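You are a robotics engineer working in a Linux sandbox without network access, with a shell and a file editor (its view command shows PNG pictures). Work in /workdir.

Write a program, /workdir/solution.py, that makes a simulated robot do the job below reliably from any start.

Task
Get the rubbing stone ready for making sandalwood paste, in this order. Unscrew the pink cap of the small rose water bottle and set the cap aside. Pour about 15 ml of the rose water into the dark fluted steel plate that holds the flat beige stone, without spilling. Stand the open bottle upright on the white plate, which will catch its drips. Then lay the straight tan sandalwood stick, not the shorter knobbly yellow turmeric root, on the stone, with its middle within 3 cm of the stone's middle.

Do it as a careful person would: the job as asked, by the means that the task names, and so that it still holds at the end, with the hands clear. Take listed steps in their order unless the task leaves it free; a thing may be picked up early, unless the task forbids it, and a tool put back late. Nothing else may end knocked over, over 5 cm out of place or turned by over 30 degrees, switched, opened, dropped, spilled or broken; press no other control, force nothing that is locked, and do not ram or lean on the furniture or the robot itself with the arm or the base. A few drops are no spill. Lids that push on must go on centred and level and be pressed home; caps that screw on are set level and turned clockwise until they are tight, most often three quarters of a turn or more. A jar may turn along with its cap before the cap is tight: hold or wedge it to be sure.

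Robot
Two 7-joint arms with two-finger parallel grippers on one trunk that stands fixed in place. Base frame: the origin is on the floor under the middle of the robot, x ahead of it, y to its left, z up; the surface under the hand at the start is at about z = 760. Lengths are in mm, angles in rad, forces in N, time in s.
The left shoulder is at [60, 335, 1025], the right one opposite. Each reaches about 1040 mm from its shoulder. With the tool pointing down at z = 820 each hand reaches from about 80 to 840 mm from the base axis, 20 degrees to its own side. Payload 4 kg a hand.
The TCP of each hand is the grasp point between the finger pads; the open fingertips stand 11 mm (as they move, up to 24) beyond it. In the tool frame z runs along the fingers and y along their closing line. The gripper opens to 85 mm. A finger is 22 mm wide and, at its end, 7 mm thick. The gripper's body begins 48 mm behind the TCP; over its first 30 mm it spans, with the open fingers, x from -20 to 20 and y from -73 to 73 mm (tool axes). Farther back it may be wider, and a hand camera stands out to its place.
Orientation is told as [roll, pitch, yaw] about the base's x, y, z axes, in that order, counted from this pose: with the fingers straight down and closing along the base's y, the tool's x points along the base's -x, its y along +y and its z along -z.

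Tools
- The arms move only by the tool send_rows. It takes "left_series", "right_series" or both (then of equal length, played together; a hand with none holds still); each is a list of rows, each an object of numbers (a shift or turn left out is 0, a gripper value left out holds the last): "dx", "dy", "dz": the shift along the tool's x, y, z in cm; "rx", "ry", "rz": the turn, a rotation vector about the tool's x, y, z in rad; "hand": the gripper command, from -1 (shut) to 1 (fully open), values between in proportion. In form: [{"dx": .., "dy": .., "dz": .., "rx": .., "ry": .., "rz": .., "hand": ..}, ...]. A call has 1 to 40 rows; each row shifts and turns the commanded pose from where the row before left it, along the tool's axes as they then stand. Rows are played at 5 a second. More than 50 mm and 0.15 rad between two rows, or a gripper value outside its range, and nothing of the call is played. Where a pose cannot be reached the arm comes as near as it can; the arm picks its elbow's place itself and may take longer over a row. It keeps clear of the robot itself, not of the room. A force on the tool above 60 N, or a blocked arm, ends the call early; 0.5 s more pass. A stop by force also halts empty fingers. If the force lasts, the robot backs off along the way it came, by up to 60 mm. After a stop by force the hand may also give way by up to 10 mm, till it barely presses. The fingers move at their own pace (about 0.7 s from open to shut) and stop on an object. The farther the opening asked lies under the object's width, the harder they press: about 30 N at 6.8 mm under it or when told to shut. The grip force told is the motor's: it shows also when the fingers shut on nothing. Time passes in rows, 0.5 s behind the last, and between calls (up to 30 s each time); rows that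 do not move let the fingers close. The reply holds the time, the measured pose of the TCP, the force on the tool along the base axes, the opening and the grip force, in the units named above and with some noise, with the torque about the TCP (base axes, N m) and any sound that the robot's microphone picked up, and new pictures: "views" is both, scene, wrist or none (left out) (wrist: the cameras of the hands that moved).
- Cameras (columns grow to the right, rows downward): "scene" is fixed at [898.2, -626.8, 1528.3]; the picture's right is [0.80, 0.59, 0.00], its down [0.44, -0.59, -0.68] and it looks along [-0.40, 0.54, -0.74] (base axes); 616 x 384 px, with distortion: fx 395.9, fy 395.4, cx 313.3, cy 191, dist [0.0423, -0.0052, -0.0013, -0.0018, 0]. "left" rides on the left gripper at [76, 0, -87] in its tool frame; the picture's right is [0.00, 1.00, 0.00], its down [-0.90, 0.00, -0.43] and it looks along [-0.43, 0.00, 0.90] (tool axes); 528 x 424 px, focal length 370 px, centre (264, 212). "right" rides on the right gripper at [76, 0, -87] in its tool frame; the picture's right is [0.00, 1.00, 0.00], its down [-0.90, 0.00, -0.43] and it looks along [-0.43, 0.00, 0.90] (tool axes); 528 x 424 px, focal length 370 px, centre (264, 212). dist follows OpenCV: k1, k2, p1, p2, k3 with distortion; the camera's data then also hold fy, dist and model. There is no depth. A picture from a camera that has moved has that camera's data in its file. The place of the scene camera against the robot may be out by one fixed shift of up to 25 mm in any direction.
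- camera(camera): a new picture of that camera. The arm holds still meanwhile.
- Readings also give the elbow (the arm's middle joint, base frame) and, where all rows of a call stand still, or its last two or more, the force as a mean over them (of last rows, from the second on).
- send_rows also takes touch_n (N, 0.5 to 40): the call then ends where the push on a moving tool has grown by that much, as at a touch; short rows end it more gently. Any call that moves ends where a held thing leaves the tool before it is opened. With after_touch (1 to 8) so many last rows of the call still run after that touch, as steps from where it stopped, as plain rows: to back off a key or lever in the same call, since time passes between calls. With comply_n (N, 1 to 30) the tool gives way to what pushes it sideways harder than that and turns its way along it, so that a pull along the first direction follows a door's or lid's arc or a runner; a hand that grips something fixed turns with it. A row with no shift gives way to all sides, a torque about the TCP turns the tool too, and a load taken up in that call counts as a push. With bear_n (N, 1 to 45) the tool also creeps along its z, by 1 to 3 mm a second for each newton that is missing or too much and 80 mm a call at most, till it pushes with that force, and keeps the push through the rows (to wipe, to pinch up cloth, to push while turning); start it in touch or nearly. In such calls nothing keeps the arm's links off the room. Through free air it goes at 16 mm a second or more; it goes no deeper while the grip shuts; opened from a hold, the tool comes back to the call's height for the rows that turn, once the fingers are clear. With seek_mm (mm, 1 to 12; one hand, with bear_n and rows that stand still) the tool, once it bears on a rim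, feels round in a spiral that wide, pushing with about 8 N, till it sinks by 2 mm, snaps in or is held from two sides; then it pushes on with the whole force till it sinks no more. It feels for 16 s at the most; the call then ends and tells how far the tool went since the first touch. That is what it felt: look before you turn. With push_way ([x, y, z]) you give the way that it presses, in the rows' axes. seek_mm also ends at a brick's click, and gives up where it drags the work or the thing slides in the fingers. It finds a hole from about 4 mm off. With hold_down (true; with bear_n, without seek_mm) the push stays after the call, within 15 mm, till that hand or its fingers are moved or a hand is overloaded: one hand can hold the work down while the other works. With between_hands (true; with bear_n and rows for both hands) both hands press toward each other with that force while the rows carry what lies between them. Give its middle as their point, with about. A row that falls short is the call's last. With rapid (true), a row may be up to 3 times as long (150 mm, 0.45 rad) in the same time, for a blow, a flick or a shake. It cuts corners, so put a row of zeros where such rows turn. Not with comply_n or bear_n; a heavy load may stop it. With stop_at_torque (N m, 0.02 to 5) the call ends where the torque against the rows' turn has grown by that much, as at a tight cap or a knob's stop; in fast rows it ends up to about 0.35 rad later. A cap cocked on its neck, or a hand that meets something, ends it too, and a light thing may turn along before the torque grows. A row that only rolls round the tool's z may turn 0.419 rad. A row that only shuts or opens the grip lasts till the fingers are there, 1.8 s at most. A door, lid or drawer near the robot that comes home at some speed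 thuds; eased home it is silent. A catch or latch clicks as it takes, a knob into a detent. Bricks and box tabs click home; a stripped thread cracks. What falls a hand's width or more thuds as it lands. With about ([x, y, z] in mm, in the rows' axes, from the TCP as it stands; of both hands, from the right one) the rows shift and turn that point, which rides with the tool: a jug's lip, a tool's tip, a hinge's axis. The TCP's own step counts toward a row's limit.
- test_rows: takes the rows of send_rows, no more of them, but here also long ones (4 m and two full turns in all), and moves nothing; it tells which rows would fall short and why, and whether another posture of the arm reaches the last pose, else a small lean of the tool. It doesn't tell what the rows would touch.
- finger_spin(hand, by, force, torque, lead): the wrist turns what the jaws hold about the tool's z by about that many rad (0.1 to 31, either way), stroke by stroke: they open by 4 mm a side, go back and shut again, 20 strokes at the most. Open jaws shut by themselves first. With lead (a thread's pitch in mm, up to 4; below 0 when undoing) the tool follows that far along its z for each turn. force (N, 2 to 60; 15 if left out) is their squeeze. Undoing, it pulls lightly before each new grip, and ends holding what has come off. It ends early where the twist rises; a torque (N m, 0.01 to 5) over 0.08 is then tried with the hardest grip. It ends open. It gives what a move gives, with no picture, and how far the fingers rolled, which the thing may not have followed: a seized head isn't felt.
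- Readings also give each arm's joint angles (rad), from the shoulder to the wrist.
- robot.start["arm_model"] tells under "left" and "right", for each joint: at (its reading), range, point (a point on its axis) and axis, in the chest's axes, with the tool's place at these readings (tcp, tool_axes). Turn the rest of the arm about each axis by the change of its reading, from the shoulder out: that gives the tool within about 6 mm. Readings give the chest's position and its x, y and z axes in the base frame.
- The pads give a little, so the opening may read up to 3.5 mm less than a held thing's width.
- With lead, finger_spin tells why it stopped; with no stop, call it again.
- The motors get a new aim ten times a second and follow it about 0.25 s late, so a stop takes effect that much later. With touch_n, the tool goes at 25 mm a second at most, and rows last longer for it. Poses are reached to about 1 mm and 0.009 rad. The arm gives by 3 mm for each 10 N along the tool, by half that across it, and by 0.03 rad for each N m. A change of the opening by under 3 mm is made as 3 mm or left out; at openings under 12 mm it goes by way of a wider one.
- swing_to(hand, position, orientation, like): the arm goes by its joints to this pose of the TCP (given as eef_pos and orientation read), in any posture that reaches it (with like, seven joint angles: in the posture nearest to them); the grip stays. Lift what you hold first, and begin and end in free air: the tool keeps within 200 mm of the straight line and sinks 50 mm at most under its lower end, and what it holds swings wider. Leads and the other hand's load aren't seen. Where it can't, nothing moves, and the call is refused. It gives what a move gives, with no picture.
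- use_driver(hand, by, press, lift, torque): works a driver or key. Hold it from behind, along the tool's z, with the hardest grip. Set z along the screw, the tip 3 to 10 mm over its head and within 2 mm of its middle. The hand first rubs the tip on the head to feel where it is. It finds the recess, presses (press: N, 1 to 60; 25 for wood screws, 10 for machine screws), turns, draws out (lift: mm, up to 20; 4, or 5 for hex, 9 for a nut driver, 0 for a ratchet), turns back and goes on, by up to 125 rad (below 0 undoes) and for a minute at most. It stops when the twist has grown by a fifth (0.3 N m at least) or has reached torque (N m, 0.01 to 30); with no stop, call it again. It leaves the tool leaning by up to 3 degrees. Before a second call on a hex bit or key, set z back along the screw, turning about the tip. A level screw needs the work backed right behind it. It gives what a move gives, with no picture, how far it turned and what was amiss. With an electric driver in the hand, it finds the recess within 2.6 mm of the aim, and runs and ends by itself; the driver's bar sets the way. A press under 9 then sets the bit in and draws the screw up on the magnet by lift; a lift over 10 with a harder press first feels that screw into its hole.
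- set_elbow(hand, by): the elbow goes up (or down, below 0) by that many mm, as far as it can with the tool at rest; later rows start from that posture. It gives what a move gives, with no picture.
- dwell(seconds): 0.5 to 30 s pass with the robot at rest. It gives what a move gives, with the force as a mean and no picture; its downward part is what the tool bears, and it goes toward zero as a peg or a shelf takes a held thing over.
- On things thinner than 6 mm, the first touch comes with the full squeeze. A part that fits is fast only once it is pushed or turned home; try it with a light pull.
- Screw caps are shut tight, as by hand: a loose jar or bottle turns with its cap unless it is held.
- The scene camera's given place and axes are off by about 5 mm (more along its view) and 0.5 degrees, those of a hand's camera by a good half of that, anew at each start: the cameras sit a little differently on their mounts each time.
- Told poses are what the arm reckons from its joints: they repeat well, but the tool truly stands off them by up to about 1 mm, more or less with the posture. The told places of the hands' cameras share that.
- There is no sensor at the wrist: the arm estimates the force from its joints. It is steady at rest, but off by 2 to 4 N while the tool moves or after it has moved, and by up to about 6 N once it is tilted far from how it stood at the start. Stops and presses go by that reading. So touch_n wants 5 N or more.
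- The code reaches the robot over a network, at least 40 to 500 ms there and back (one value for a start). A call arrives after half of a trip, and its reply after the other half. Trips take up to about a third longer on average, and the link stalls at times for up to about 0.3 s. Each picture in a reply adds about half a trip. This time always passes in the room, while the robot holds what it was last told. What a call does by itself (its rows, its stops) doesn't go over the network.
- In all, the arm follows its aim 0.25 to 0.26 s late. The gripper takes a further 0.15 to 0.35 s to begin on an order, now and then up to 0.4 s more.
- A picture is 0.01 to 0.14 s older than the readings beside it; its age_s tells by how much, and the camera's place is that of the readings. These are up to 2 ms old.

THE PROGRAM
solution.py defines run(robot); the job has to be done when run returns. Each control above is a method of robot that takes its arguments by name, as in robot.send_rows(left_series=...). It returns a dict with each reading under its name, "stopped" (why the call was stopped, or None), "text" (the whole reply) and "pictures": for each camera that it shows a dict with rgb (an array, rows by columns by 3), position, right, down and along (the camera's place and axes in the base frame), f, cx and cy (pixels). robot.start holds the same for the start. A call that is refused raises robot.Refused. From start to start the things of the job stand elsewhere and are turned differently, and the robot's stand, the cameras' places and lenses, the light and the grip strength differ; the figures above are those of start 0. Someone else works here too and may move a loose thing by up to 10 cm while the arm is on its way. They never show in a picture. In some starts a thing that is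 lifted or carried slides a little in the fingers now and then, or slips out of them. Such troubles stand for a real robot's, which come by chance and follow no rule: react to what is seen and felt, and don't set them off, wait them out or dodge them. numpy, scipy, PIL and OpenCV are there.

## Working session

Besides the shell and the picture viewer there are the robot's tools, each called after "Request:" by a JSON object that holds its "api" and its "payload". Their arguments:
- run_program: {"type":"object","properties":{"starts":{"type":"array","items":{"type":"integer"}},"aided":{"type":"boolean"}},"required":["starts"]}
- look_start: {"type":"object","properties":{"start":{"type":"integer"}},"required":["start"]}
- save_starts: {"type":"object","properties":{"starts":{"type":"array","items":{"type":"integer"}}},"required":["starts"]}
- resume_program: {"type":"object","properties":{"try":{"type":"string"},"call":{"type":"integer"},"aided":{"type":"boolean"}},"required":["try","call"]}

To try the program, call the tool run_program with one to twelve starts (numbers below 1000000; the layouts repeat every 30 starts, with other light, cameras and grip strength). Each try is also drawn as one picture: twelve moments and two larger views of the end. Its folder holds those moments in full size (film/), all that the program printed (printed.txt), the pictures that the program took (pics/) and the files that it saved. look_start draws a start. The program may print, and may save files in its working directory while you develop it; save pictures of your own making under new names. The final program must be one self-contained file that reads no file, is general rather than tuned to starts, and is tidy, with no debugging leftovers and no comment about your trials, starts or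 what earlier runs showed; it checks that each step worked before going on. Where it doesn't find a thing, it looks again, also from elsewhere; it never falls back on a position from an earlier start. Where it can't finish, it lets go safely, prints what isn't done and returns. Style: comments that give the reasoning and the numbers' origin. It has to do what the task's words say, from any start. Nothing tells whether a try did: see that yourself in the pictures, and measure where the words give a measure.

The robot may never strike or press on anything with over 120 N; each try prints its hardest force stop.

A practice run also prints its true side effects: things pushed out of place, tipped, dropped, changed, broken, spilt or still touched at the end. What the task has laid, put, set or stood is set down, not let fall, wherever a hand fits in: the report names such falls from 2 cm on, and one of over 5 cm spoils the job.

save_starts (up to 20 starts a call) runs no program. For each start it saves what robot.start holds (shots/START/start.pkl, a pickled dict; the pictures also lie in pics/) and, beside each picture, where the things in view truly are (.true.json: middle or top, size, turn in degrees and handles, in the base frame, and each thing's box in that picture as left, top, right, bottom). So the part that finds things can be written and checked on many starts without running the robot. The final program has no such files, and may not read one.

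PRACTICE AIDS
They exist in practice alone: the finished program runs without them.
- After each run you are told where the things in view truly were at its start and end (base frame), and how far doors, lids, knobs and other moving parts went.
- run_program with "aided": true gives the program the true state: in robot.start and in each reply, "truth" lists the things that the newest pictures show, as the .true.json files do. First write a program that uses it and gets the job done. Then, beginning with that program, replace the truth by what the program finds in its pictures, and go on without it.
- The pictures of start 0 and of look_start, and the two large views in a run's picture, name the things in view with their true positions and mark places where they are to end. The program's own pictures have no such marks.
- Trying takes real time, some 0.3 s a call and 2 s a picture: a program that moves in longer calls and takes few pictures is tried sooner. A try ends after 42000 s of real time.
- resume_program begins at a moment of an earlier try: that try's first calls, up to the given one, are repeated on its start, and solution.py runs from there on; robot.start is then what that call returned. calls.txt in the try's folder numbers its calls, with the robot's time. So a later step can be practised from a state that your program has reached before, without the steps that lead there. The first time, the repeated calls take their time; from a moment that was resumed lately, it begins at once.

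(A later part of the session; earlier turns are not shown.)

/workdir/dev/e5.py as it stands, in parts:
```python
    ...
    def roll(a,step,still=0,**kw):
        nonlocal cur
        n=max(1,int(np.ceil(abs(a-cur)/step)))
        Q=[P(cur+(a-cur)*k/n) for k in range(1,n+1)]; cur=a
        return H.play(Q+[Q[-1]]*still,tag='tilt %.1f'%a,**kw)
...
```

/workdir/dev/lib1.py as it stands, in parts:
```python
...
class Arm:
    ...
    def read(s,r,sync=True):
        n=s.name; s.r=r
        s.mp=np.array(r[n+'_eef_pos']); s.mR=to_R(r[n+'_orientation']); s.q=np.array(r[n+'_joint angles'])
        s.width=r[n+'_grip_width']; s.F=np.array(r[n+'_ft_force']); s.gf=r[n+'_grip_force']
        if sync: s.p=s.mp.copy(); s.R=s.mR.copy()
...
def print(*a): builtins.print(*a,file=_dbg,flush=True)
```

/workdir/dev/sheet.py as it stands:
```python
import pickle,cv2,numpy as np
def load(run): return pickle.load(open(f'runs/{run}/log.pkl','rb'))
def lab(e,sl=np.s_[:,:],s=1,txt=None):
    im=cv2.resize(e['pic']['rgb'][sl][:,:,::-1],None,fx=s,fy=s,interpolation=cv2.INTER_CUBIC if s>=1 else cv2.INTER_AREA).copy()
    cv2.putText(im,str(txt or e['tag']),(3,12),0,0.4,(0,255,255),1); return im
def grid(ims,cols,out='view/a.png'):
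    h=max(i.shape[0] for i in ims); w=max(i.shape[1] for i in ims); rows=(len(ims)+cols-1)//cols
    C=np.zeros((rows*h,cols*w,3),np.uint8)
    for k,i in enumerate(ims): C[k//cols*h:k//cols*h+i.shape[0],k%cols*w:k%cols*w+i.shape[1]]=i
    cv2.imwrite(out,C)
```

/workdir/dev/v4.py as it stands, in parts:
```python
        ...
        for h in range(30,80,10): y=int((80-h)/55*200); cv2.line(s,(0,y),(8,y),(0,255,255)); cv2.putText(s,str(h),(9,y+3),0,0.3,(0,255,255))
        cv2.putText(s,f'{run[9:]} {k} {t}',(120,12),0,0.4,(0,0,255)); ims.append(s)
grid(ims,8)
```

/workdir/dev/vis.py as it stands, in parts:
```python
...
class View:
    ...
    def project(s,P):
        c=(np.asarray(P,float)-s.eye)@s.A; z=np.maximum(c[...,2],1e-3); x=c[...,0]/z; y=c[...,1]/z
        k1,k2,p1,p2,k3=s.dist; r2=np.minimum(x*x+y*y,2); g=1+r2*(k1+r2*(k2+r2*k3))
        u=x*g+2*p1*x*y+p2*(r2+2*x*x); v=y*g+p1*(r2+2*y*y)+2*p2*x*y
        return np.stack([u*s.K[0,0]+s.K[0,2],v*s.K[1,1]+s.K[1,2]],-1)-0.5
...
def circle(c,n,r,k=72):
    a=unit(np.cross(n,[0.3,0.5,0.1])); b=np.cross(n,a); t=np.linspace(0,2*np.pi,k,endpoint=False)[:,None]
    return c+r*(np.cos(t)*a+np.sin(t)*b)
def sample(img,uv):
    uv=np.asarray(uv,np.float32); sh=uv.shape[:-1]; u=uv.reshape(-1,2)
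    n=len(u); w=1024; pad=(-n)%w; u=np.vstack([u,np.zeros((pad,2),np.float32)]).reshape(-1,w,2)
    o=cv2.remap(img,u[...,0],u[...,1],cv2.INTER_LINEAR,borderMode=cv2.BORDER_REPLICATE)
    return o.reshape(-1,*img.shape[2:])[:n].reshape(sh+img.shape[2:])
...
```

View /workdir/view/a.png

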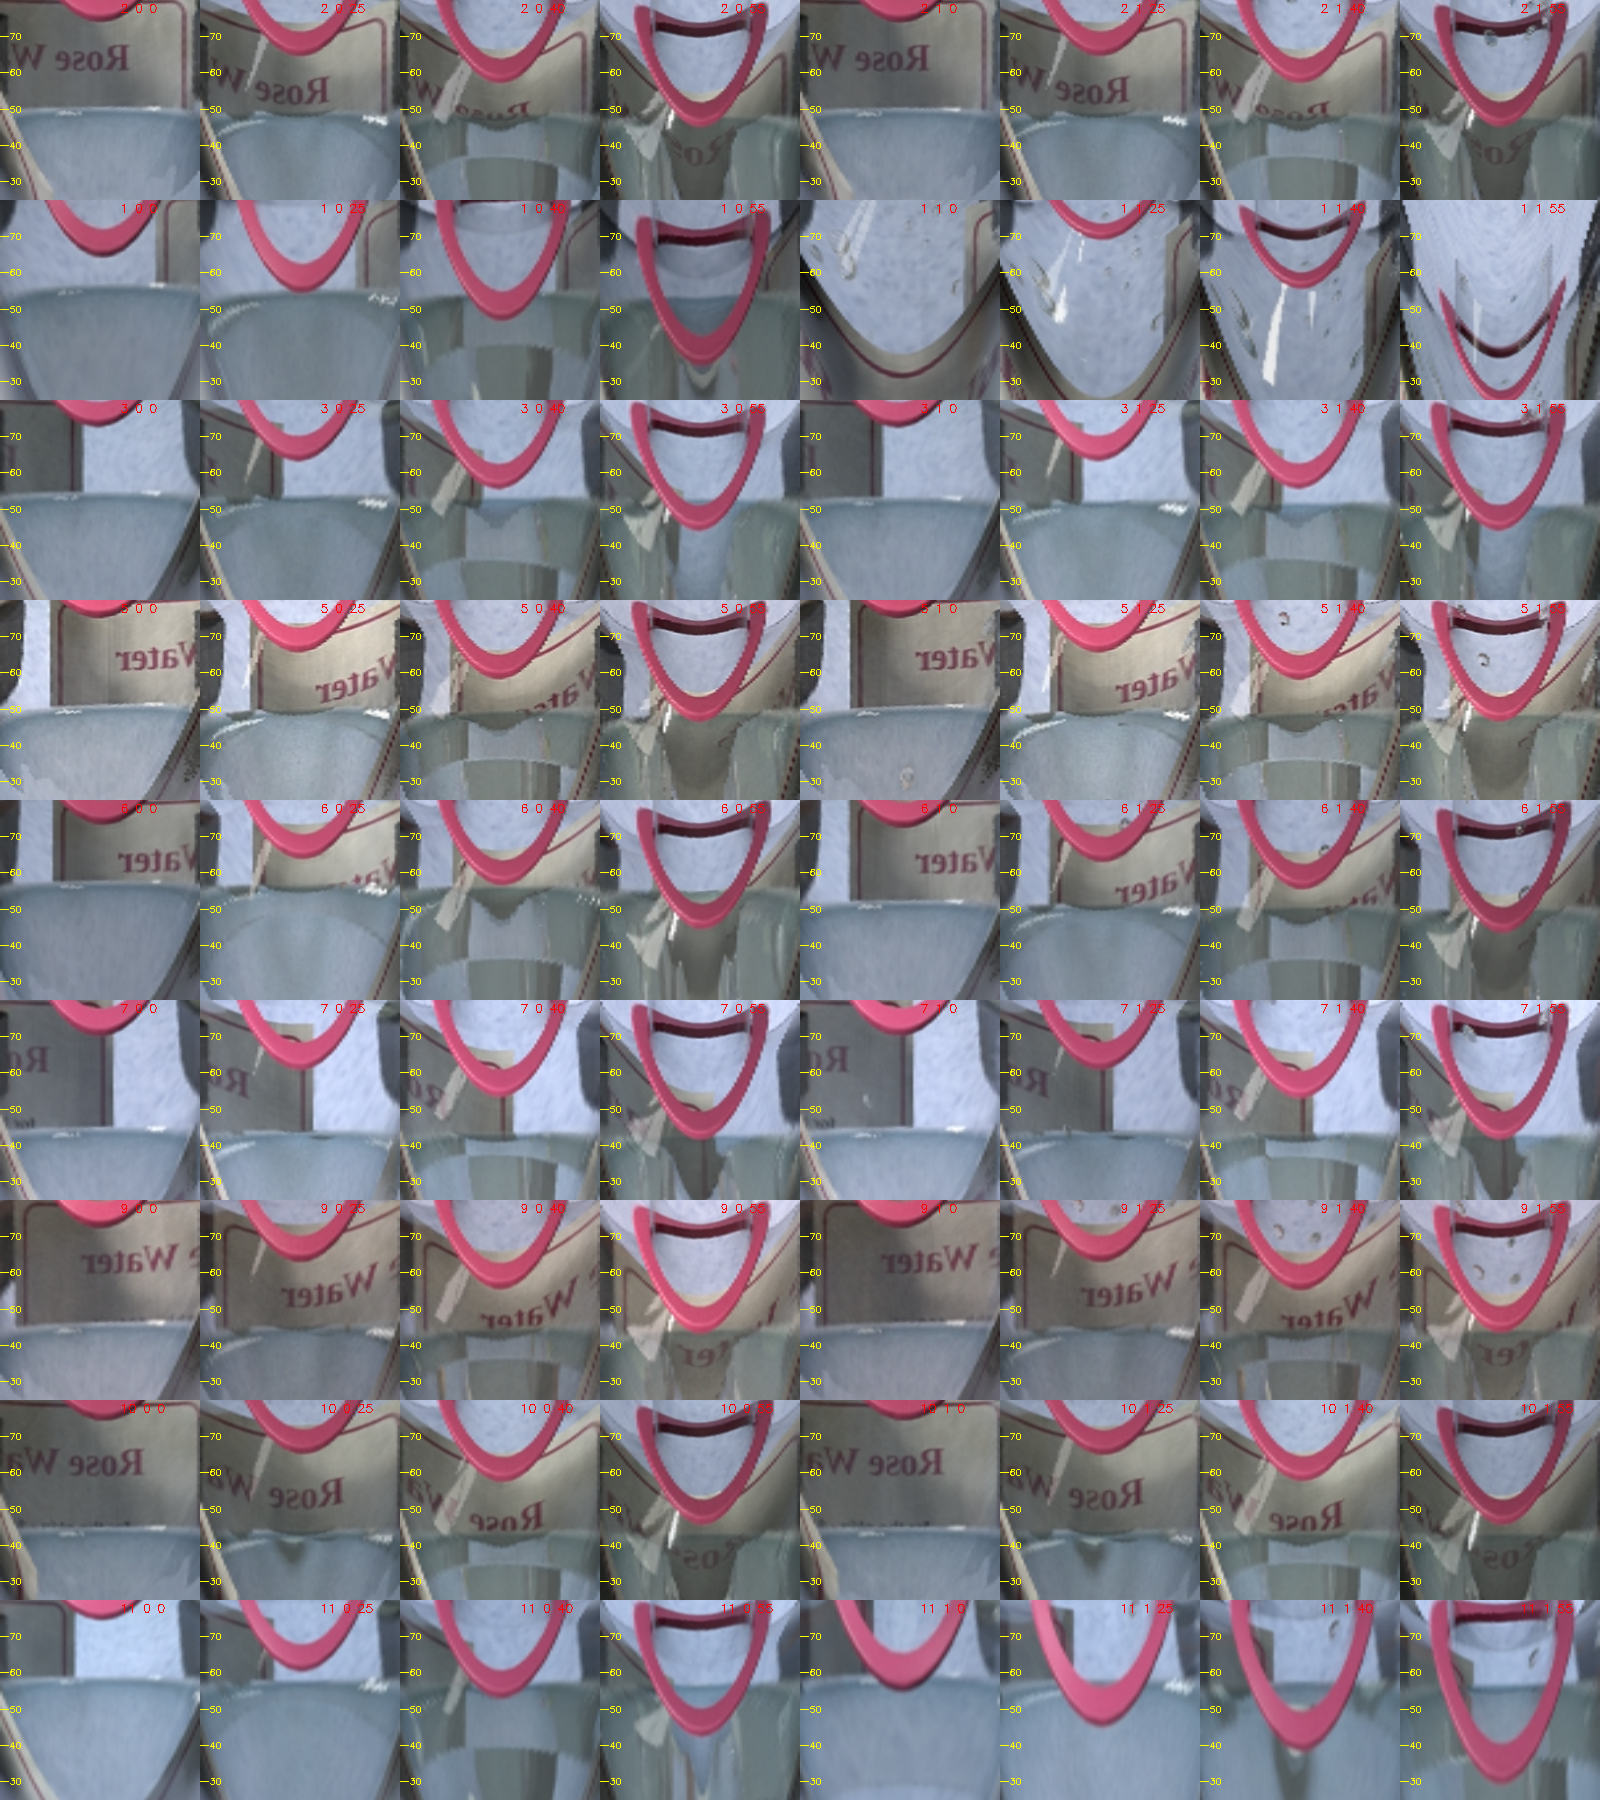

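```bash
cd /workdir; cat > dev/v5.py <<'E'
import json,glob,numpy as np,cv2
ims=[]
for n in range(20):
    T={}
    for f in glob.glob(f'shots/{n}/pics/*.true.json'):
        for t in json.load(open(f))['things']:
            if 'centre' in t and 'size' in t and t['centre'][2]>750: T[(t['name'],t['size'][0])]=t
    im=np.full((330,300,3),255,np.uint8); S=0.3
    px=lambda x,y:(int((y*-1+500)*S),int((1250-x)*S))
    for (name,_),t in T.items():
        x,y,z=t['centre']; a,b,c=t['size']; top=t['foot_top_z'][1]
        col=(0,0,255) if 'bottle' in name else (0,140,255) if 'stick' in name else (0,0,0) if top<795 else (255,0,0)
        if abs(a-b)<0.06*a: cv2.circle(im,px(x,y),int(a/2*S),col)
        else:
            u=np.radians(t['yaw']); R=np.array([[np.cos(u),-np.sin(u)],[np.sin(u),np.cos(u)]]); P=np.array([[1,1],[1,-1],[-1,-1],[-1,1]])*[a/2,b/2]@R.T+[x,y]
            cv2.polylines(im,[np.array([px(*p) for p in P])],True,col)
        if top>=785: cv2.putText(im,str(int(top-760)),px(x-10,y+25),0,0.3,col)
    for y in(335,-335): cv2.circle(im,px(60,y),int(735*S),(200,200,200))
    cv2.putText(im,str(n),(3,12),0,0.5,(0,0,0)); cv2.rectangle(im,(0,0),(299,329),(0,0,0)); ims.append(im)
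    s=[t for t in T.values() if 'stick' in t['name']]
    print(n,[(t['centre'][:2],t['yaw']) for t in s],end='; ')
import sys; sys.path.insert(0,'dev')
from sheet import *
grid(ims,5)
E
python3 dev/v5.py
```

```text
0 [([845.0, 17.0], 0.0)]; 1 [([676.0, 15.0], 0.0)]; 2 [([656.0, 23.0], 0.0)]; 3 [([866.0, 37.0], 0.0)]; 4 [([822.0, 19.0], 0.0)]; 5 [([774.0, -32.0], 0.0)]; 6 [([653.0, 17.0], 0.0)]; 7 [([642.0, 29.0], 0.0)]; 8 [([747.0, 42.0], 0.0)]; 9 [([708.0, -37.0], 0.0)]; 10 [([715.0, 22.0], 0.0)]; 11 [([798.0, 88.0], 0.0)]; 12 [([618.0, 67.0], 0.0)]; 13 [([755.0, 27.0], 0.0)]; 14 [([661.0, 15.0], 0.0)]; 15 [([757.0, 103.0], 0.0)]; 16 [([625.0, 69.0], 0.0)]; 17 [([734.0, 35.0], 0.0)]; 18 [([925.0, 80.0], 0.0)]; 19 [([930.0, -20.0], 0.0)]; 
```

View /workdir/view/a.png

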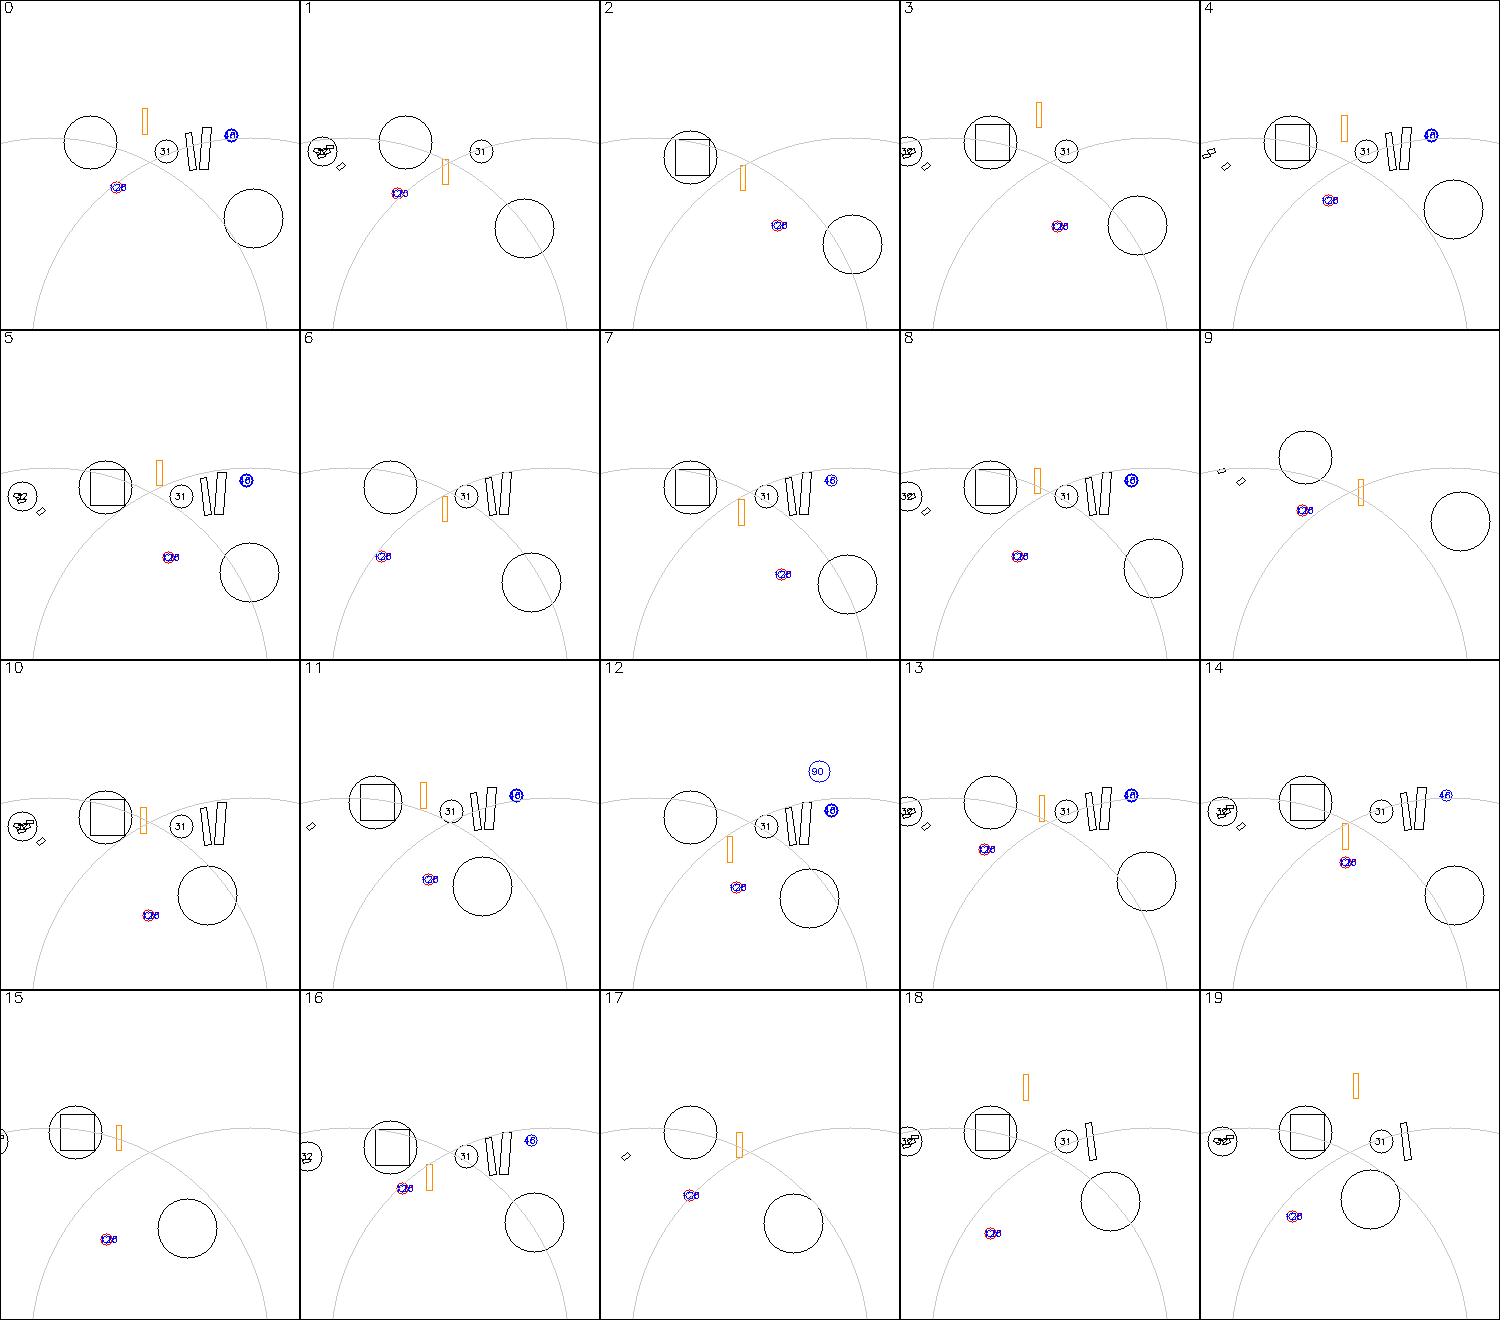

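```bash
cd /workdir; cat > dev/v6.py <<'E'
import sys; sys.path.insert(0,'dev')
from sheet import *; from vis import *
np.set_printoptions(precision=2,suppress=True,linewidth=200)
runs=['010_start2']+['011_start%d'%k for k in (1,3,5,6,7,9,10,11)]
from collections import defaultdict
D=defaultdict(list)
def feat(c):
    l=np.log(c.astype(float)+8); return np.c_[l.mean(1),l[:,0]-l[:,2],l[:,0]-l[:,1]]
for run in runs:
    for e in load(run):
        if e['tag'] not in('near','far','bottle0','stick0','stone','white0','white1','stands','capaside'): continue
        v=View(e['pic']); g=np.stack(np.meshgrid(np.arange(420,1000,10),np.arange(-400,450,10)),-1).reshape(-1,2)
        def col(P):
            uv=v.project(P); ok=(uv[:,0]>0)&(uv[:,0]<527)&(uv[:,1]>0)&(uv[:,1]<265); return feat(sample(v.rgb,uv[ok])) if ok.sum()>=len(P)*0.3 else None
        uv=v.project(np.c_[g,np.full(len(g),760)]); ok=(uv[:,0]>0)&(uv[:,0]<527)&(uv[:,1]>0)&(uv[:,1]<265)
        if ok.sum()<200: continue
        f=feat(sample(v.rgb,uv[ok])); tab=np.median(f,0); D['table'].append(tab); D['table5'].append(np.percentile(f,20,axis=0)-tab);D['table95'].append(np.percentile(f,70,axis=0)-tab)
        for t in e['truth']:
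            if 'centre' not in t or 'size' not in t: continue
            c=np.array(t['centre'],float); n=t['name']
            if n=='side plate' and e['tag'] in('near','far'): P=circle(c+[0,0,8],UP,90)
            elif n=='fluted steel plate':
                P=circle(c+[0,0,6],UP,80); s=col(np.vstack([circle(c+[0,-7,4],UP,r) for r in(15,30,45)]))
                if s is not None: D['stone'].append(np.median(s,0)-tab); D['stone95'].append(np.percentile(s,97,axis=0)-tab); D['stone5'].append(np.percentile(s,5,axis=0)-tab)
            elif n=='sandalwood stick': P=c+np.c_[np.linspace(-35,35,20),np.zeros(20),np.full(20,4)]
            elif 'turmeric' in n: P=circle(c+[0,0,3],UP,2)
            elif n=='lid' and t['size'][0]==27: P=circle(c+[0,0,8],UP,6)
            elif 'spatula' in n: P=circle(c+[0,0,3],UP,1)
            elif 'almond' in n: P=circle(c+[0,0,3],UP,1); n='almond'
            else: continue
            s=col(P)
            if s is not None: D[n].append(np.median(s,0)-tab)
for k,a in D.items(): a=np.array(a); print(k.ljust(20),len(a),'min',np.percentile(a,3,axis=0),'med',np.median(a,0),'max',np.percentile(a,97,axis=0))
E
python3 dev/v6.py
```

```text
table                99 min [ 5.03 -0.3  -0.13] med [ 5.21 -0.21 -0.09] max [ 5.41 -0.11 -0.02]
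table5               99 min [-0.25 -0.05 -0.04] med [-0.14 -0.03 -0.03] max [-0.05 -0.01 -0.01]
table95              99 min [0.02 0.01 0.01] med [0.04 0.03 0.02] max [0.09 0.04 0.03]
stone                66 min [-0.38  0.27  0.04] med [-0.12  0.33  0.07] max [0.04 0.57 0.14]
stone95              66 min [0.03 0.38 0.09] med [0.16 0.59 0.13] max [0.26 0.7  0.18]
stone5               66 min [-0.73  0.18 -0.01] med [-0.52  0.22  0.03] max [-0.39  0.29  0.06]
fluted steel plate   68 min [-1.69  0.01 -0.1 ] med [-0.95  0.08 -0.04] max [-0.7   0.18  0.02]
almond               46 min [-0.66 -0.07 -0.05] med [-0.42  0.26  0.18] max [0.02 1.18 0.49]
side plate           9 min [0.19 0.17 0.04] med [0.26 0.23 0.06] max [0.33 0.24 0.07]
sandalwood stick     49 min [-0.82  0.61  0.25] med [-0.14  0.84  0.3 ] max [-0.03  0.92  0.34]
lid                  41 min [-0.47  0.02  0.02] med [-0.28  0.59  0.72] max [0.13 0.71 0.92]
face-pack spatula    30 min [-0.6   0.09  0.11] med [-0.    0.46  0.47] max [0.11 0.51 0.51]
```

```bash
mkdir -p /workdir/src; cd /workdir; cat > src/a_head.py <<'E'
"""Get the rubbing stone ready for making sandalwood paste.

The right hand holds the rose water bottle from the side while the left unscrews the cap
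and sets it aside. The right hand pours in doses, reading the level in the bottle after
each, and stands the bottle on the white plate. The left lays the stick on the stone.
All places come from the hand cameras. Units: mm, rad, N, ml; base frame unless said.
"""
import cv2
import numpy as np
from scipy import ndimage
from scipy.optimize import least_squares
from scipy.spatial.transform import Rotation

rad = np.radians
UP = np.array([0.0, 0.0, 1.0])

# The robot, from its description and its arm model.
TABLE = 760.0
SHOULDER = {"left": np.array([60.0, 335.0, 1025.0]), "right": np.array([60.0, -335.0, 1025.0])}
TOOL_DOWN = np.diag([-1.0, 1.0, -1.0])   # the tool's axes at orientation [0, 0, 0]
CAMERA = np.array([76.0, 0.0, -87.0])    # hand camera in the tool frame
CAMERA_TILT = np.arcsin(0.43)            # it looks this far from the tool's z toward the fingers
WRIST = 309.5                            # the wrist's centre lies this far behind the TCP
WRIST_REACH = 715.0                      # 735 with the elbow straight, less a margin
FINGERTIP = 22.0                         # nearly shut fingers end this far beyond the TCP

# Measured sizes of the things. Heights are over the thing's own foot.
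BOTTLE_R, BOTTLE_H = 21.0, 123.0
WATER_R = 20.0                           # inside the bottle's straight part
RING_R, RING_H = 13.0, 106.5             # the pink ring that stays on the neck
CAP_R, CAP_H, CAP_TOP = 13.5, 16.0, 126.0
STEEL_R, STEEL_H, STONE_H = 90.5, 22.0, 15.0
WHITE_R, WHITE_H, WHITE_FLOOR = 99.5, 20.0, 7.0
STICK_L, STICK_H = 85.0, 17.0


class Trouble(Exception):
    """The job cannot go on."""


# ---------------------------------------------------------------- geometry

def unit(v):
    v = np.asarray(v, float)
    return v / np.linalg.norm(v, axis=-1, keepdims=True)


def turn(axis, angle):
    return Rotation.from_rotvec(unit(axis) * angle).as_matrix()


def heading(azimuth):
    return np.array([np.cos(azimuth), np.sin(azimuth), 0.0])


def azimuth_of(v):
    return np.arctan2(v[1], v[0])


def at(place, z):
    return np.array([place[0], place[1], z], float)


def apart(a, b):
    """Distance seen from above."""
    return float(np.hypot(a[0] - b[0], a[1] - b[1]))


def aim(azimuth, dip):
    """Tool axes: fingers toward azimuth and dip below level, jaws level, camera on top."""
    z = heading(azimuth) * np.cos(dip) - UP * np.sin(dip)
    x = heading(azimuth) * np.sin(dip) + UP * np.cos(dip)
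    return np.column_stack([x, np.cross(z, x), z])


def camera_pose(eye, azimuth, dip):
    """The tool pose that puts the hand's camera at eye, looking that way."""
    axes = aim(azimuth, dip - CAMERA_TILT)
    return np.asarray(eye, float) - axes @ CAMERA, axes


def circle(centre, radius, n=36):
    t = np.linspace(0, 2 * np.pi, n, endpoint=False)
    return centre + radius * np.column_stack([np.cos(t), np.sin(t), np.zeros(n)])


E
cat > src/b_see.py <<'E'
# ---------------------------------------------------------------- pictures

def sample(image, uv):
    """The image's values at the pixels uv (any shape by 2), interpolated."""
    where = [uv[..., 1], uv[..., 0]]
    if image.ndim == 2:
        return ndimage.map_coordinates(image, where, order=1, mode="nearest")
    return np.stack([sample(image[..., k], uv) for k in range(image.shape[2])], -1)


class View:
    """One picture with its camera.

    Colours are told as three log ratios against the bare table top, which takes out the
    exposure and the colour cast: light (mean), warm (red over blue), red (red over green).
    """

    def __init__(self, picture, table_tint=None):
        self.rgb = np.asarray(picture["rgb"], np.float32)
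        self.eye = np.array(picture["position"], float)
        axes = np.column_stack([picture["right"], picture["down"], picture["along"]])
        self.axes = Rotation.from_matrix(axes).as_matrix()
        self.focal = np.array([picture["f"], picture.get("fy", picture["f"])], float)
        self.centre = np.array([picture["cx"], picture["cy"]], float) - 0.5
        self.size = np.array(self.rgb.shape[1::-1])
        log = np.log(cv2.GaussianBlur(self.rgb, (0, 0), 0.7) + 8)
        tones = np.dstack([log.mean(2), log[..., 0] - log[..., 2], log[..., 0] - log[..., 1]])
        upper = tones[:self.size[1] * 5 // 8:3, ::3].reshape(-1, 3)   # above the fingers
        self.table_tint = np.median(upper[:, 1:], 0) if table_tint is None else table_tint
        bare = np.abs(upper[:, 1:] - self.table_tint).max(1) < 0.08
        table = np.median(upper[bare] if bare.mean() > 0.05 else upper, 0)
        self.tones = tones - np.r_[table[0], self.table_tint].astype(np.float32)

    def pixel(self, local):
        return local[..., :2] / np.maximum(local[..., 2:], 1e-3) * self.focal + self.centre

    def project(self, points):
        return self.pixel((points - self.eye) @ self.axes)

    def shows(self, uv, border=1):
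        return np.all((uv >= border) & (uv <= self.size - 1 - border), -1)

    def on_plane(self, uv, z):
        ray = self.axes @ np.r_[(uv - self.centre) / self.focal, 1.0]
        return self.eye + ray * (z - self.eye[2]) / min(ray[2], -0.05)

    def plan(self, z, middle, half, step):
        """The level plane z seen from above: its points, their tones, and which are in view."""
        span = np.arange(-half, half + step / 2, step)
        x, y = np.meshgrid(middle[0] + span, middle[1] + span, indexing="ij")
        points = np.dstack([x, y, np.full_like(x, z)])
        uv = self.project(points)
        return points, sample(self.tones, uv), self.shows(uv)

    def middle(self, z):
        return self.on_plane(self.centre, z)


def blobs(mask, least):
    labels, count = ndimage.label(mask)
    areas = np.bincount(labels.ravel())
    return [labels == k for k in range(1, count + 1) if areas[k] >= least]


def is_bare(tones):
    """Table top, in light or in shadow."""
    return (np.abs(tones[..., 1:]).max(-1) < 0.11) & (np.abs(tones[..., 0] + 0.15) < 0.42)


def find_rim(points, inside, outside, radius, least_arc):
    """The middles of circles of that radius on which 'inside' borders on 'outside'.

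    Each border point votes for the middle one radius inward, so a partly hidden plate is
    found too, while the straight edges of a cloth or a finger scatter their votes.
    """
    step = points[1, 0, 0] - points[0, 0, 0]
    inside = ndimage.binary_opening(inside, iterations=2)
    soft = ndimage.gaussian_filter(inside.astype(np.float32), 5 / step)
    cells = np.argwhere(inside & ~ndimage.binary_erosion(inside))
    inward = np.stack(np.gradient(soft), -1)[cells[:, 0], cells[:, 1]]
    inward /= np.linalg.norm(inward, axis=1, keepdims=True) + 1e-9
    beyond = ndimage.map_coordinates(outside, (cells - inward * 7 / step).T, order=0)
    cells, inward = cells[beyond], inward[beyond]
    border = points[cells[:, 0], cells[:, 1], :2] - inward * step / 2
    votes = border + radius * inward
    found = []
    for _ in range(3):
        if len(votes) < 30:
            break
        some = votes[::len(votes) // 300 + 1]
        support = (np.linalg.norm(some[:, None] - votes[None], axis=2) < 10).sum(1)
        middle = some[np.argmax(support)]
        for reach in (25, 18):
            own = np.linalg.norm(votes - middle, axis=1) < reach
            fit = least_squares(lambda c: np.linalg.norm(border[own] - c, axis=1) - radius,
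                                middle, loss="cauchy", f_scale=2.0)
            middle = fit.x
        on_rim = border[own][np.abs(fit.fun) < 4] - middle
        arc = 10 * len(np.unique(np.degrees(np.arctan2(on_rim[:, 1], on_rim[:, 0])) // 10))
        if arc >= least_arc:
            found.append(at(middle, points[0, 0, 2]))
        votes, border = votes[~own], border[~own]
    return found


def share(view, points, test):
    """The part of those points in view whose tones pass the test."""
    uv = view.project(points)
    uv = uv[view.shows(uv)]
    return float(np.mean(test(sample(view.tones, uv)))) if len(uv) else 0.0


def is_white(tones):
    """White china: about 0.23 warmer than the bluish table, and no darker."""
    return (np.abs(tones[..., 1] - 0.25) < 0.13) & (tones[..., 2] < 0.17) & (tones[..., 0] > -0.25)


def is_stone(tones):
    """Beige with olive smears: 0.2 to 0.7 warmer than the table, but hardly redder."""
    return (tones[..., 1] > 0.16) & (tones[..., 2] < 0.22) & (tones[..., 0] > -0.95)


def find_white_plate(view, near=None, least_arc=170):
    z = TABLE + WHITE_H
    area = (view.middle(z), 440, 2.0) if near is None else (near, 230, 1.5)
    points, tones, seen = view.plan(z, *area)
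    for middle in find_rim(points, is_white(tones) & seen, is_bare(tones) & seen, WHITE_R, least_arc):
        if share(view, circle(middle, 0.85 * WHITE_R), is_white) > 0.25:
            return middle
    return None


def find_steel_plate(view, near=None):
    """The dark plate (about 1.0 darker than the table) that has the stone in it."""
    z = TABLE + STEEL_H
    area = (view.middle(z), 440, 2.0) if near is None else (near, 230, 1.5)
    points, tones, seen = view.plan(z, *area)
    # Closing bridges the glints on the flutes.
    dark = ndimage.binary_closing((tones[..., 0] < -0.6) & seen, iterations=3)
    for middle in find_rim(points, dark, ~dark & seen, STEEL_R, 170):
        if share(view, circle(at(middle, TABLE + STONE_H), 35), is_stone) > 0.5:
            return middle
    return None


def find_stone(view, plate):
    """The middle of the stone's top, if nearly all of it (about 110 by 120 mm) is in view."""
    points, tones, seen = view.plan(TABLE + STONE_H, plate, STEEL_R, 1.0)
    within = np.linalg.norm(points[..., :2] - plate[:2], axis=2) < STEEL_R - 8
    mask = ndimage.binary_opening((is_stone(tones) | is_tan(tones)) & seen & within, iterations=3)
    for blob in blobs(mask, 6000):
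        return points[ndimage.binary_fill_holes(blob)].mean(0)
    return None


def is_tan(tones):
    """Sandalwood: 0.85 warmer and 0.3 redder than the table. Pink things are as red as warm."""
    warm, red = tones[..., 1], tones[..., 2]
    return (warm > 0.52) & (red > 0.2) & (red < 0.6 * warm)


def find_stick(view, floor, near=None):
    """The stick's middle and azimuth. The turmeric root (54 mm) and the nuts are too short."""
    z = floor + 0.6 * STICK_H
    area = (view.middle(z), 440, 1.5) if near is None else (near, 180, 0.75)
    points, tones, seen = view.plan(z, *area)
    step = area[2]
    best = None
    for blob in blobs(ndimage.binary_opening(is_tan(tones) & seen, iterations=2), 900 / step ** 2):
        if not seen[ndimage.binary_dilation(blob, iterations=2)].all():
            continue
        flat = points[blob][:, :2]
        middle = flat.mean(0)
        along = np.linalg.eigh(np.cov(flat.T))[1][:, 1]
        length = np.ptp((flat - middle) @ along) + step
        width = len(flat) * step ** 2 / length
        misfit = abs(length - STICK_L - 3)   # its height adds a little when seen aslant
        if misfit < 16 and 12 < width < 34 and (best is None or misfit < best[0]):
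            best = misfit, at(middle, floor), azimuth_of(along * np.sign(along[0] + 1e-6))
    return best and best[1:]


def is_pink(tones):
    """The cap and its ring: 0.7 redder than the table, where paler pinks stay near 0.45."""
    return (tones[..., 2] > 0.42) & (tones[..., 2] > 0.8 * tones[..., 1])


def find_pink(view, bottom, top, near=None, within=170):
    """Where an upright pink cylinder as wide as the cap stands between those heights.

    Its outline is laid over each pink blob. Only the right thing at the right height
    matches in shape and size, which rules out the spatula and the mirror.
    """
    def centroid(outline):
        m = cv2.moments(outline)
        return np.array([m["m10"], m["m01"]]) / m["m00"]

    best = None
    mask = ndimage.binary_closing(is_pink(view.tones), iterations=2)
    for blob in blobs(mask, 60):
        pixels = np.argwhere(blob)[:, ::-1]
        hull = cv2.convexHull(pixels.astype(np.float32))
        if cv2.contourArea(hull) < 60 or not view.shows(pixels, 3).all():
            continue
        z = (bottom + top) / 2
        target = uv = centroid(hull)
        for _ in range(3):
            place = view.on_plane(uv, z)
            ends = np.vstack([circle(at(place, h), CAP_R) for h in (bottom, top)])
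            outline = cv2.convexHull(view.project(ends).astype(np.float32))
            uv = uv + target - centroid(outline)
        common = cv2.intersectConvexConvex(hull, outline)[0]
        match = common / (cv2.contourArea(hull) + cv2.contourArea(outline) - common)
        if near is not None and apart(place, near) > within:
            continue
        if match > 0.72 and (best is None or match > best[0]):
            best = match, at(place, TABLE)
    return best and best[1]


E
cat > dev/t2.py <<'E'
import sys,time; sys.path.insert(0,'dev')
from sheet import *
exec(open('src/a_head.py').read()+open('src/b_see.py').read())
np.set_printoptions(precision=0,suppress=True,linewidth=200)
runs=['010_start2']+['011_start%d'%k for k in (1,3,5,6,7,9,10,11)]
def tr(e,n,s=None):
    t=[t for t in e['truth'] if t['name']==n and (s is None or t['size'][0]==s)]
    return np.array(t[0].get('centre',t[0].get('top')),float) if t else None
def err(a,b):
    if a is None: return '-' if b is None else 'miss'
    if isinstance(a,tuple): return err(a[0],b)+'/%d'%np.degrees(a[1])
    return 'FALSE'+str(a[:2]) if b is None else '%d,%d'%tuple(np.round(a-b)[:2])
for run in runs:
    tint={}; out=[]; t0=time.time()
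    for e in load(run):
        tag=e['tag']
        if isinstance(tag,tuple): continue
        v=View(e['pic'],tint.get(e['hand'])); tint[e['hand']]=v.table_tint; o=[]
        b=tr(e,'rose water bottle'); w=tr(e,'side plate'); f=tr(e,'fluted steel plate'); s=tr(e,'sandalwood stick')
        if tag in('near','far') and e['hand']=='right': o=['W'+err(find_white_plate(v),w),'F'+err(find_steel_plate(v),f),'S'+err(find_stick(v,760),s),'B'+err(find_pink(v,865,886),b)]
        if tag in('bottle0','bottle1','bottle2','capview'): o=[err(find_pink(v,865,886),b)]
        if tag=='capaside': o=[err(find_pink(v,760,776),tr(e,'lid',27))]
        if tag in('white0','white1','set'): o=[err(find_white_plate(v,w,70),w)]
        if tag=='stands': o=[err(find_pink(v,872,875),b)]
        if tag=='stick0': o=[err(find_stick(v,760,s+[20,20,0]),s)]
        if tag=='stone':
            p=find_steel_plate(v,f+[20,20,0]); o=[err(p,f),err(find_stone(v,p),f)]
        if o: out.append(tag+' '+' '.join(o))
    print(run,round(time.time()-t0,1),' | '.join(out))
E
python3 dev/t2.py
```

```text
010_start2 0.9 near W0,0 Fmiss S-2,-6/0 B0,-3 | far Wmiss Fmiss Smiss Bmiss | bottle0 0,-2 | bottle1 -1,-5 | bottle2 0,-5 | capview 1,1 | capview -4,-2 | capaside -1,-4 | white0 0,-3 | white1 miss | set 0,-3 | stands -1,-4 | stick0 -1,-3/0 | stone 1,-4 -3,-9
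011_start1 0.9 near W0,-1 Fmiss S-3,-3/0 Bmiss | far Wmiss Fmiss Smiss Bmiss | bottle0 2,-3 | bottle1 1,-4 | bottle2 1,-4 | capview 4,2 | capview -2,-1 | capaside 1,-3 | white0 1,-3 | white1 miss | set 1,-3 | stands 2,-3 | stick0 3,-2/0 | stone 6,-4 1,-9
011_start3 0.9 near W0,4 Fmiss Smiss B-1,1 | far Wmiss Fmiss S-3,0/1 Bmiss | bottle0 -3,0 | bottle1 -3,-2 | bottle2 -3,-1 | capview 2,0 | capview 2,0 | capaside 1,-1 | white0 -3,-1 | white1 -3,0 | set -3,-1 | stands -4,-1 | stick0 2,-2/0 | stone 6,-2 1,-7
011_start5 0.9 near W3,-1 Fmiss Smiss B0,-2 | far Wmiss Fmiss S-1,-2/1 Bmiss | bottle0 -1,2 | bottle1 -1,3 | bottle2 -1,2 | capview 0,-3 | capview -1,-3 | capaside -4,2 | white0 0,2 | white1 miss | set 1,1 | stands -1,1 | stick0 -3,2/0 | stone 0,0 -5,-4
011_start6 0.8 near W-2,-5 Fmiss S-5,-9/0 Bmiss | far Wmiss Fmiss Smiss Bmiss | bottle0 3,-4 | bottle1 2,-6 | bottle2 2,-5 | capview -1,0 | capview 0,0 | capaside -1,-1 | white0 2,-5 | white1 miss | set 2,-4 | stands 2,-7 | stick0 -3,-2/0 | stone 0,-1 -1,-3
011_start7 0.8 near W-2,0 Fmiss S-3,-2/0 B-3,0 | far Wmiss Fmiss Smiss Bmiss | bottle0 0,-5 | bottle1 0,-7 | bottle2 0,-6 | capview 0,-2 | capview 0,0 | capaside 0,0 | white0 -1,-4 | white1 -2,-5 | set -2,-5 | stands -1,-7 | stick0 -1,-1/0 | stone 0,-1 -2,-6
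011_start9 0.9 near W-3,1 Fmiss S-4,1/0 Bmiss | far W-2,1 Fmiss S-1,0/1 Bmiss | bottle0 -1,-2 | bottle1 -1,-2 | bottle2 -1,-2 | capview 1,-1 | capview -1,-1 | capaside 1,-2 | white0 -2,-1 | white1 miss | set -2,-2 | stands -5,-3 | stick0 0,-1/0 | stone 2,-2 -1,-7
011_start10 0.9 near W-3,-3 Fmiss S-4,-4/0 B-2,0 | far Wmiss Fmiss S1,-2/-1 Bmiss | bottle0 2,-2 | bottle1 2,-1 | bottle2 3,1 | capview -1,2 | capview 1,3 | capaside 4,0 | white0 1,-2 | white1 miss | set 1,-1 | stands 1,-3 | stick0 4,0/0 | stone 6,-1 3,-6
011_start11 0.8 near W2,-5 Fmiss Smiss Bmiss | far Wmiss Fmiss S1,-7/0 Bmiss | bottle0 3,-1 | bottle1 2,-1 | bottle2 1,-2 | capview -1,-2 | capview -1,-2 | capaside 1,2 | white0 3,-1 | white1 2,0 | set 2,-1 | stands 2,-2 | stick0 0,0/0 | stone 2,1 0,-4
```

```bash
cd /workdir; cat > src/c_level.py <<'E'
# ---------------------------------------------------------------- the bottle in the hand

def ring_axis(pitch):
    """The bottle's axis in the camera's frame. Flat jaws leave it free to pitch only."""
    return np.array([0.0, -np.cos(pitch), -np.sin(pitch)])


def fit_ring(view):
    """The neck ring between the jaws as (x, y, z, pitch) in the camera's frame, or None.

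    The ring is some 110 pixels wide there, so its outline gives the bottle's place in the
    hand to about 1 mm and 1 degree.
    """
    mask = ndimage.binary_opening(is_pink(view.tones), iterations=1)
    mask[:, :170] = mask[:, 360:] = mask[:60] = False   # only between the jaws
    parts = [np.argwhere(blob) for blob in blobs(mask, 300)]
    if not parts:
        return None
    part = max(parts, key=lambda cells: np.ptp(cells[:, 1]) * len(cells))
    width = np.ptp(part[:, 1]) + 1
    if width < 65:
        return None
    contrast = cv2.GaussianBlur(view.rgb[..., 0] - view.rgb[..., 1], (0, 0), 0.6)
    t = np.linspace(0, 2 * np.pi, 90, endpoint=False)[:, None]

    def outline(x):
        axis, side = ring_axis(x[3]), np.array([1.0, 0.0, 0.0])
        radial = np.cos(t) * side + np.sin(t) * np.cross(axis, side)
        # The edge is 0.9 mm thick: its top shows on the far side, its bottom on the near.
        return view.pixel(x[:3] + RING_R * radial + 0.45 * np.tanh(6 * np.sin(t)) * axis)

    def outward(uv):
        tangent = unit(np.roll(uv, -1, 0) - np.roll(uv, 1, 0))
        normal = tangent[:, ::-1] * [1, -1]
        return normal * np.sign(np.sum(normal * (uv - uv.mean(0))))

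    def fall(uv, normal, span):
        return sample(contrast, uv - span * normal) - sample(contrast, uv + span * normal)

    # First guess from the near half, which water in the neck never hides.
    scale = 2 * RING_R / width
    guesses = []
    for pitch in rad(np.arange(10, 70, 6)):
        x = np.array([(part[:, 1].min() + width / 2 - view.centre[0]) * scale, 0.0,
                      view.focal[0] * scale, pitch])
        for _ in range(3):
            x[1] += (part[:, 0].max() - outline(x)[:, 1].max()) * scale
        guesses.append(x)
    x = max(guesses, key=lambda g: fall(outline(g), outward(outline(g)), 2.5).mean())
    for reach in (6, 3, 2):
        uv = outline(x)
        normal = outward(uv)
        offsets = np.arange(-reach, reach + 0.1, 0.25)
        edge = fall(uv[:, None] + offsets[:, None] * normal[:, None], normal[:, None], 0.75)
        peak = edge.max(1)
        around = np.abs(offsets - offsets[edge.argmax(1)][:, None]) < 1.6
        weight = np.maximum(edge - 0.6 * peak[:, None], 0) * around + 1e-9
        found = uv + normal * (weight @ offsets / weight.sum(1))[:, None]
        trust = np.clip(peak / max(np.percentile(peak, 75), 1.0), 0, 1)
        trust[trust < 0.25] = 0
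        fit = least_squares(lambda g: np.sum((outline(g) - found) * normal, 1) * trust, x,
                            loss="cauchy", f_scale=0.3, x_scale=[1, 1, 1, 0.02])
        x = fit.x
    return x if np.mean((np.abs(fit.fun) < 0.8) & (trust > 0)) > 0.5 else None


LEVELS = np.arange(12, 78, 0.2)   # above 78 mm the label's own border gives level lines


def level_evidence(view, ring):
    """For each of LEVELS, how well the far wall shows a water line there.

    The label hides the line from the side, but the camera looks in over it, through the
    clear shoulder. The wall is unwrapped so that level water makes a straight row.
    """
    axis = ring_axis(ring[3])
    side = np.array([1.0, 0.0, 0.0])
    angle = rad(np.linspace(-50, 50, 51))[:, None]
    radial = WATER_R * (np.sin(angle) * side + np.cos(angle) * np.cross(axis, side))
    up = view.axes.T @ UP
    height = LEVELS[:, None] - radial @ up / (axis @ up)
    wall = sample(view.tones, view.pixel(ring[:3] + (height - RING_H)[..., None] * axis + radial))
    hidden = ndimage.binary_dilation(is_pink(wall), np.ones((21, 3)))
    # The water is bluer than the label and darker than the table, so either kind of step counts.
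    step = ndimage.gaussian_filter1d(wall * [1, 2.5, 2.5], 3.0, axis=0, order=1)
    strength = np.tanh(np.linalg.norm(ndimage.gaussian_filter1d(step, 1.0, axis=1), axis=2) / 0.03)
    strength[hidden] = 0
    return strength.sum(1) / np.maximum((~hidden).sum(1), 25)


def read_level(evidence):
    """The level that all views agree on. Print on the label is level in one tilt at most."""
    widened = [ndimage.maximum_filter1d(e, 9) for e in evidence]
    joint = np.min(widened, 0) + np.mean(evidence, 0)
    best = LEVELS[np.argmax(joint)]
    near = np.abs(LEVELS - best) < 2.5
    readings = []
    for e in evidence:
        weight = np.maximum(e - 0.7 * e[near].max(), 0) * near + 1e-12
        readings.append(weight @ LEVELS / weight.sum())
    return float(np.mean(readings)), joint, readings


E
cat > dev/t3.py <<'E'
import sys,time; sys.path.insert(0,'dev')
from sheet import *
exec(open('src/a_head.py').read()+open('src/b_see.py').read()+open('src/c_level.py').read())
np.set_printoptions(precision=1,suppress=True,linewidth=200)
runs=['010_start2']+['011_start%d'%k for k in (1,3,5,6,7,9,10,11)]
ims=[]
for run in runs:
    L=load(run); tint=View([e for e in L if e['tag']=='near' and e['hand']=='right'][0]['pic']).table_tint
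    g=lambda tag:View([e for e in L if e['tag']==tag][0]['pic'],tint)
    v0=g('open'); x0=fit_ring(v0); n0=v0.axes.T@UP; bias=np.arctan2(-n0[2],-n0[1])-x0[3]
    print(run,'bias',np.degrees(bias).round(1),'ringz',(v0.eye+v0.axes@x0[:3])[2].round(1),'ok',[fit_ring(g(('pour',t))) is not None for t in(72,76,80,84)],end=' ')
    for k in (0,1):
        ev=[]
        for t in (0,25):
            v=g(('level',k,t)); x=fit_ring(v)
            if np.hypot(*(x-x0)[:2])<0.3: x=x0
            ev.append(level_evidence(v,x+[0,0,0,bias]))
        h,j,r=read_level(ev); far=np.abs(LEVELS-h)>4
        print('| %.1f'%h,np.array(r),'%.2f %.2f'%(j.max(),j[far].max()),end=' ')
        im=np.full((150,330,3),255,np.uint8)
        for e,c in zip(ev,((255,0,0),(0,0,255))): cv2.polylines(im,[np.c_[np.arange(len(e)),149-e*140].astype(np.int32)],False,c)
        cv2.putText(im,f'{run[9:]} {k}',(3,12),0,0.4,(0,0,0)); ims.append(im)
    print()
grid(ims,4)
E
python3 dev/t3.py
```

```text
010_start2 bias -0.4 ringz 862.9 ok [True, True, True, True] | 49.2 [49.8 48.5] 1.73 0.69 | 49.0 [49.6 48.3] 1.74 0.71 
011_start1 bias -0.3 ringz 864.3 ok [True, True, True, True] | 54.9 [55.5 54.2] 1.59 0.59 | 32.9 [33.7 32.1] 0.74 0.72 
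011_start3 bias 0.3 ringz 863.8 ok [True, True, True, True] | 53.5 [53.8 53.2] 1.69 0.66 | 52.1 [52.3 51.8] 1.69 0.64 
011_start5 bias -0.4 ringz 868.5 ok [True, True, True, True] | 49.9 [50.5 49.3] 1.78 0.69 | 49.4 [50.  48.9] 1.78 0.69 
011_start6 bias -0.0 ringz 864.0 ok [True, True, True, True] | 56.5 [56.9 56. ] 1.84 0.67 | 51.4 [51.9 51. ] 1.80 0.66 
011_start7 bias 0.3 ringz 864.4 ok [True, True, True, True] | 43.7 [44.1 43.3] 1.64 0.73 | 43.7 [44.1 43.2] 1.64 0.71 
011_start9 bias 0.1 ringz 867.0 ok [True, True, True, True] | 45.3 [45.9 44.7] 1.75 0.66 | 45.2 [45.9 44.6] 1.75 0.66 
011_start10 bias 0.3 ringz 868.1 ok [True, True, True, True] | 44.3 [44.8 43.7] 1.71 0.83 | 44.2 [44.8 43.6] 1.71 0.81 
011_start11 bias 0.2 ringz 864.9 ok [True, True, True, True] | 57.7 [57.9 57.4] 1.69 0.67 | 58.2 [58.2 58.1] 1.00 0.61 
```

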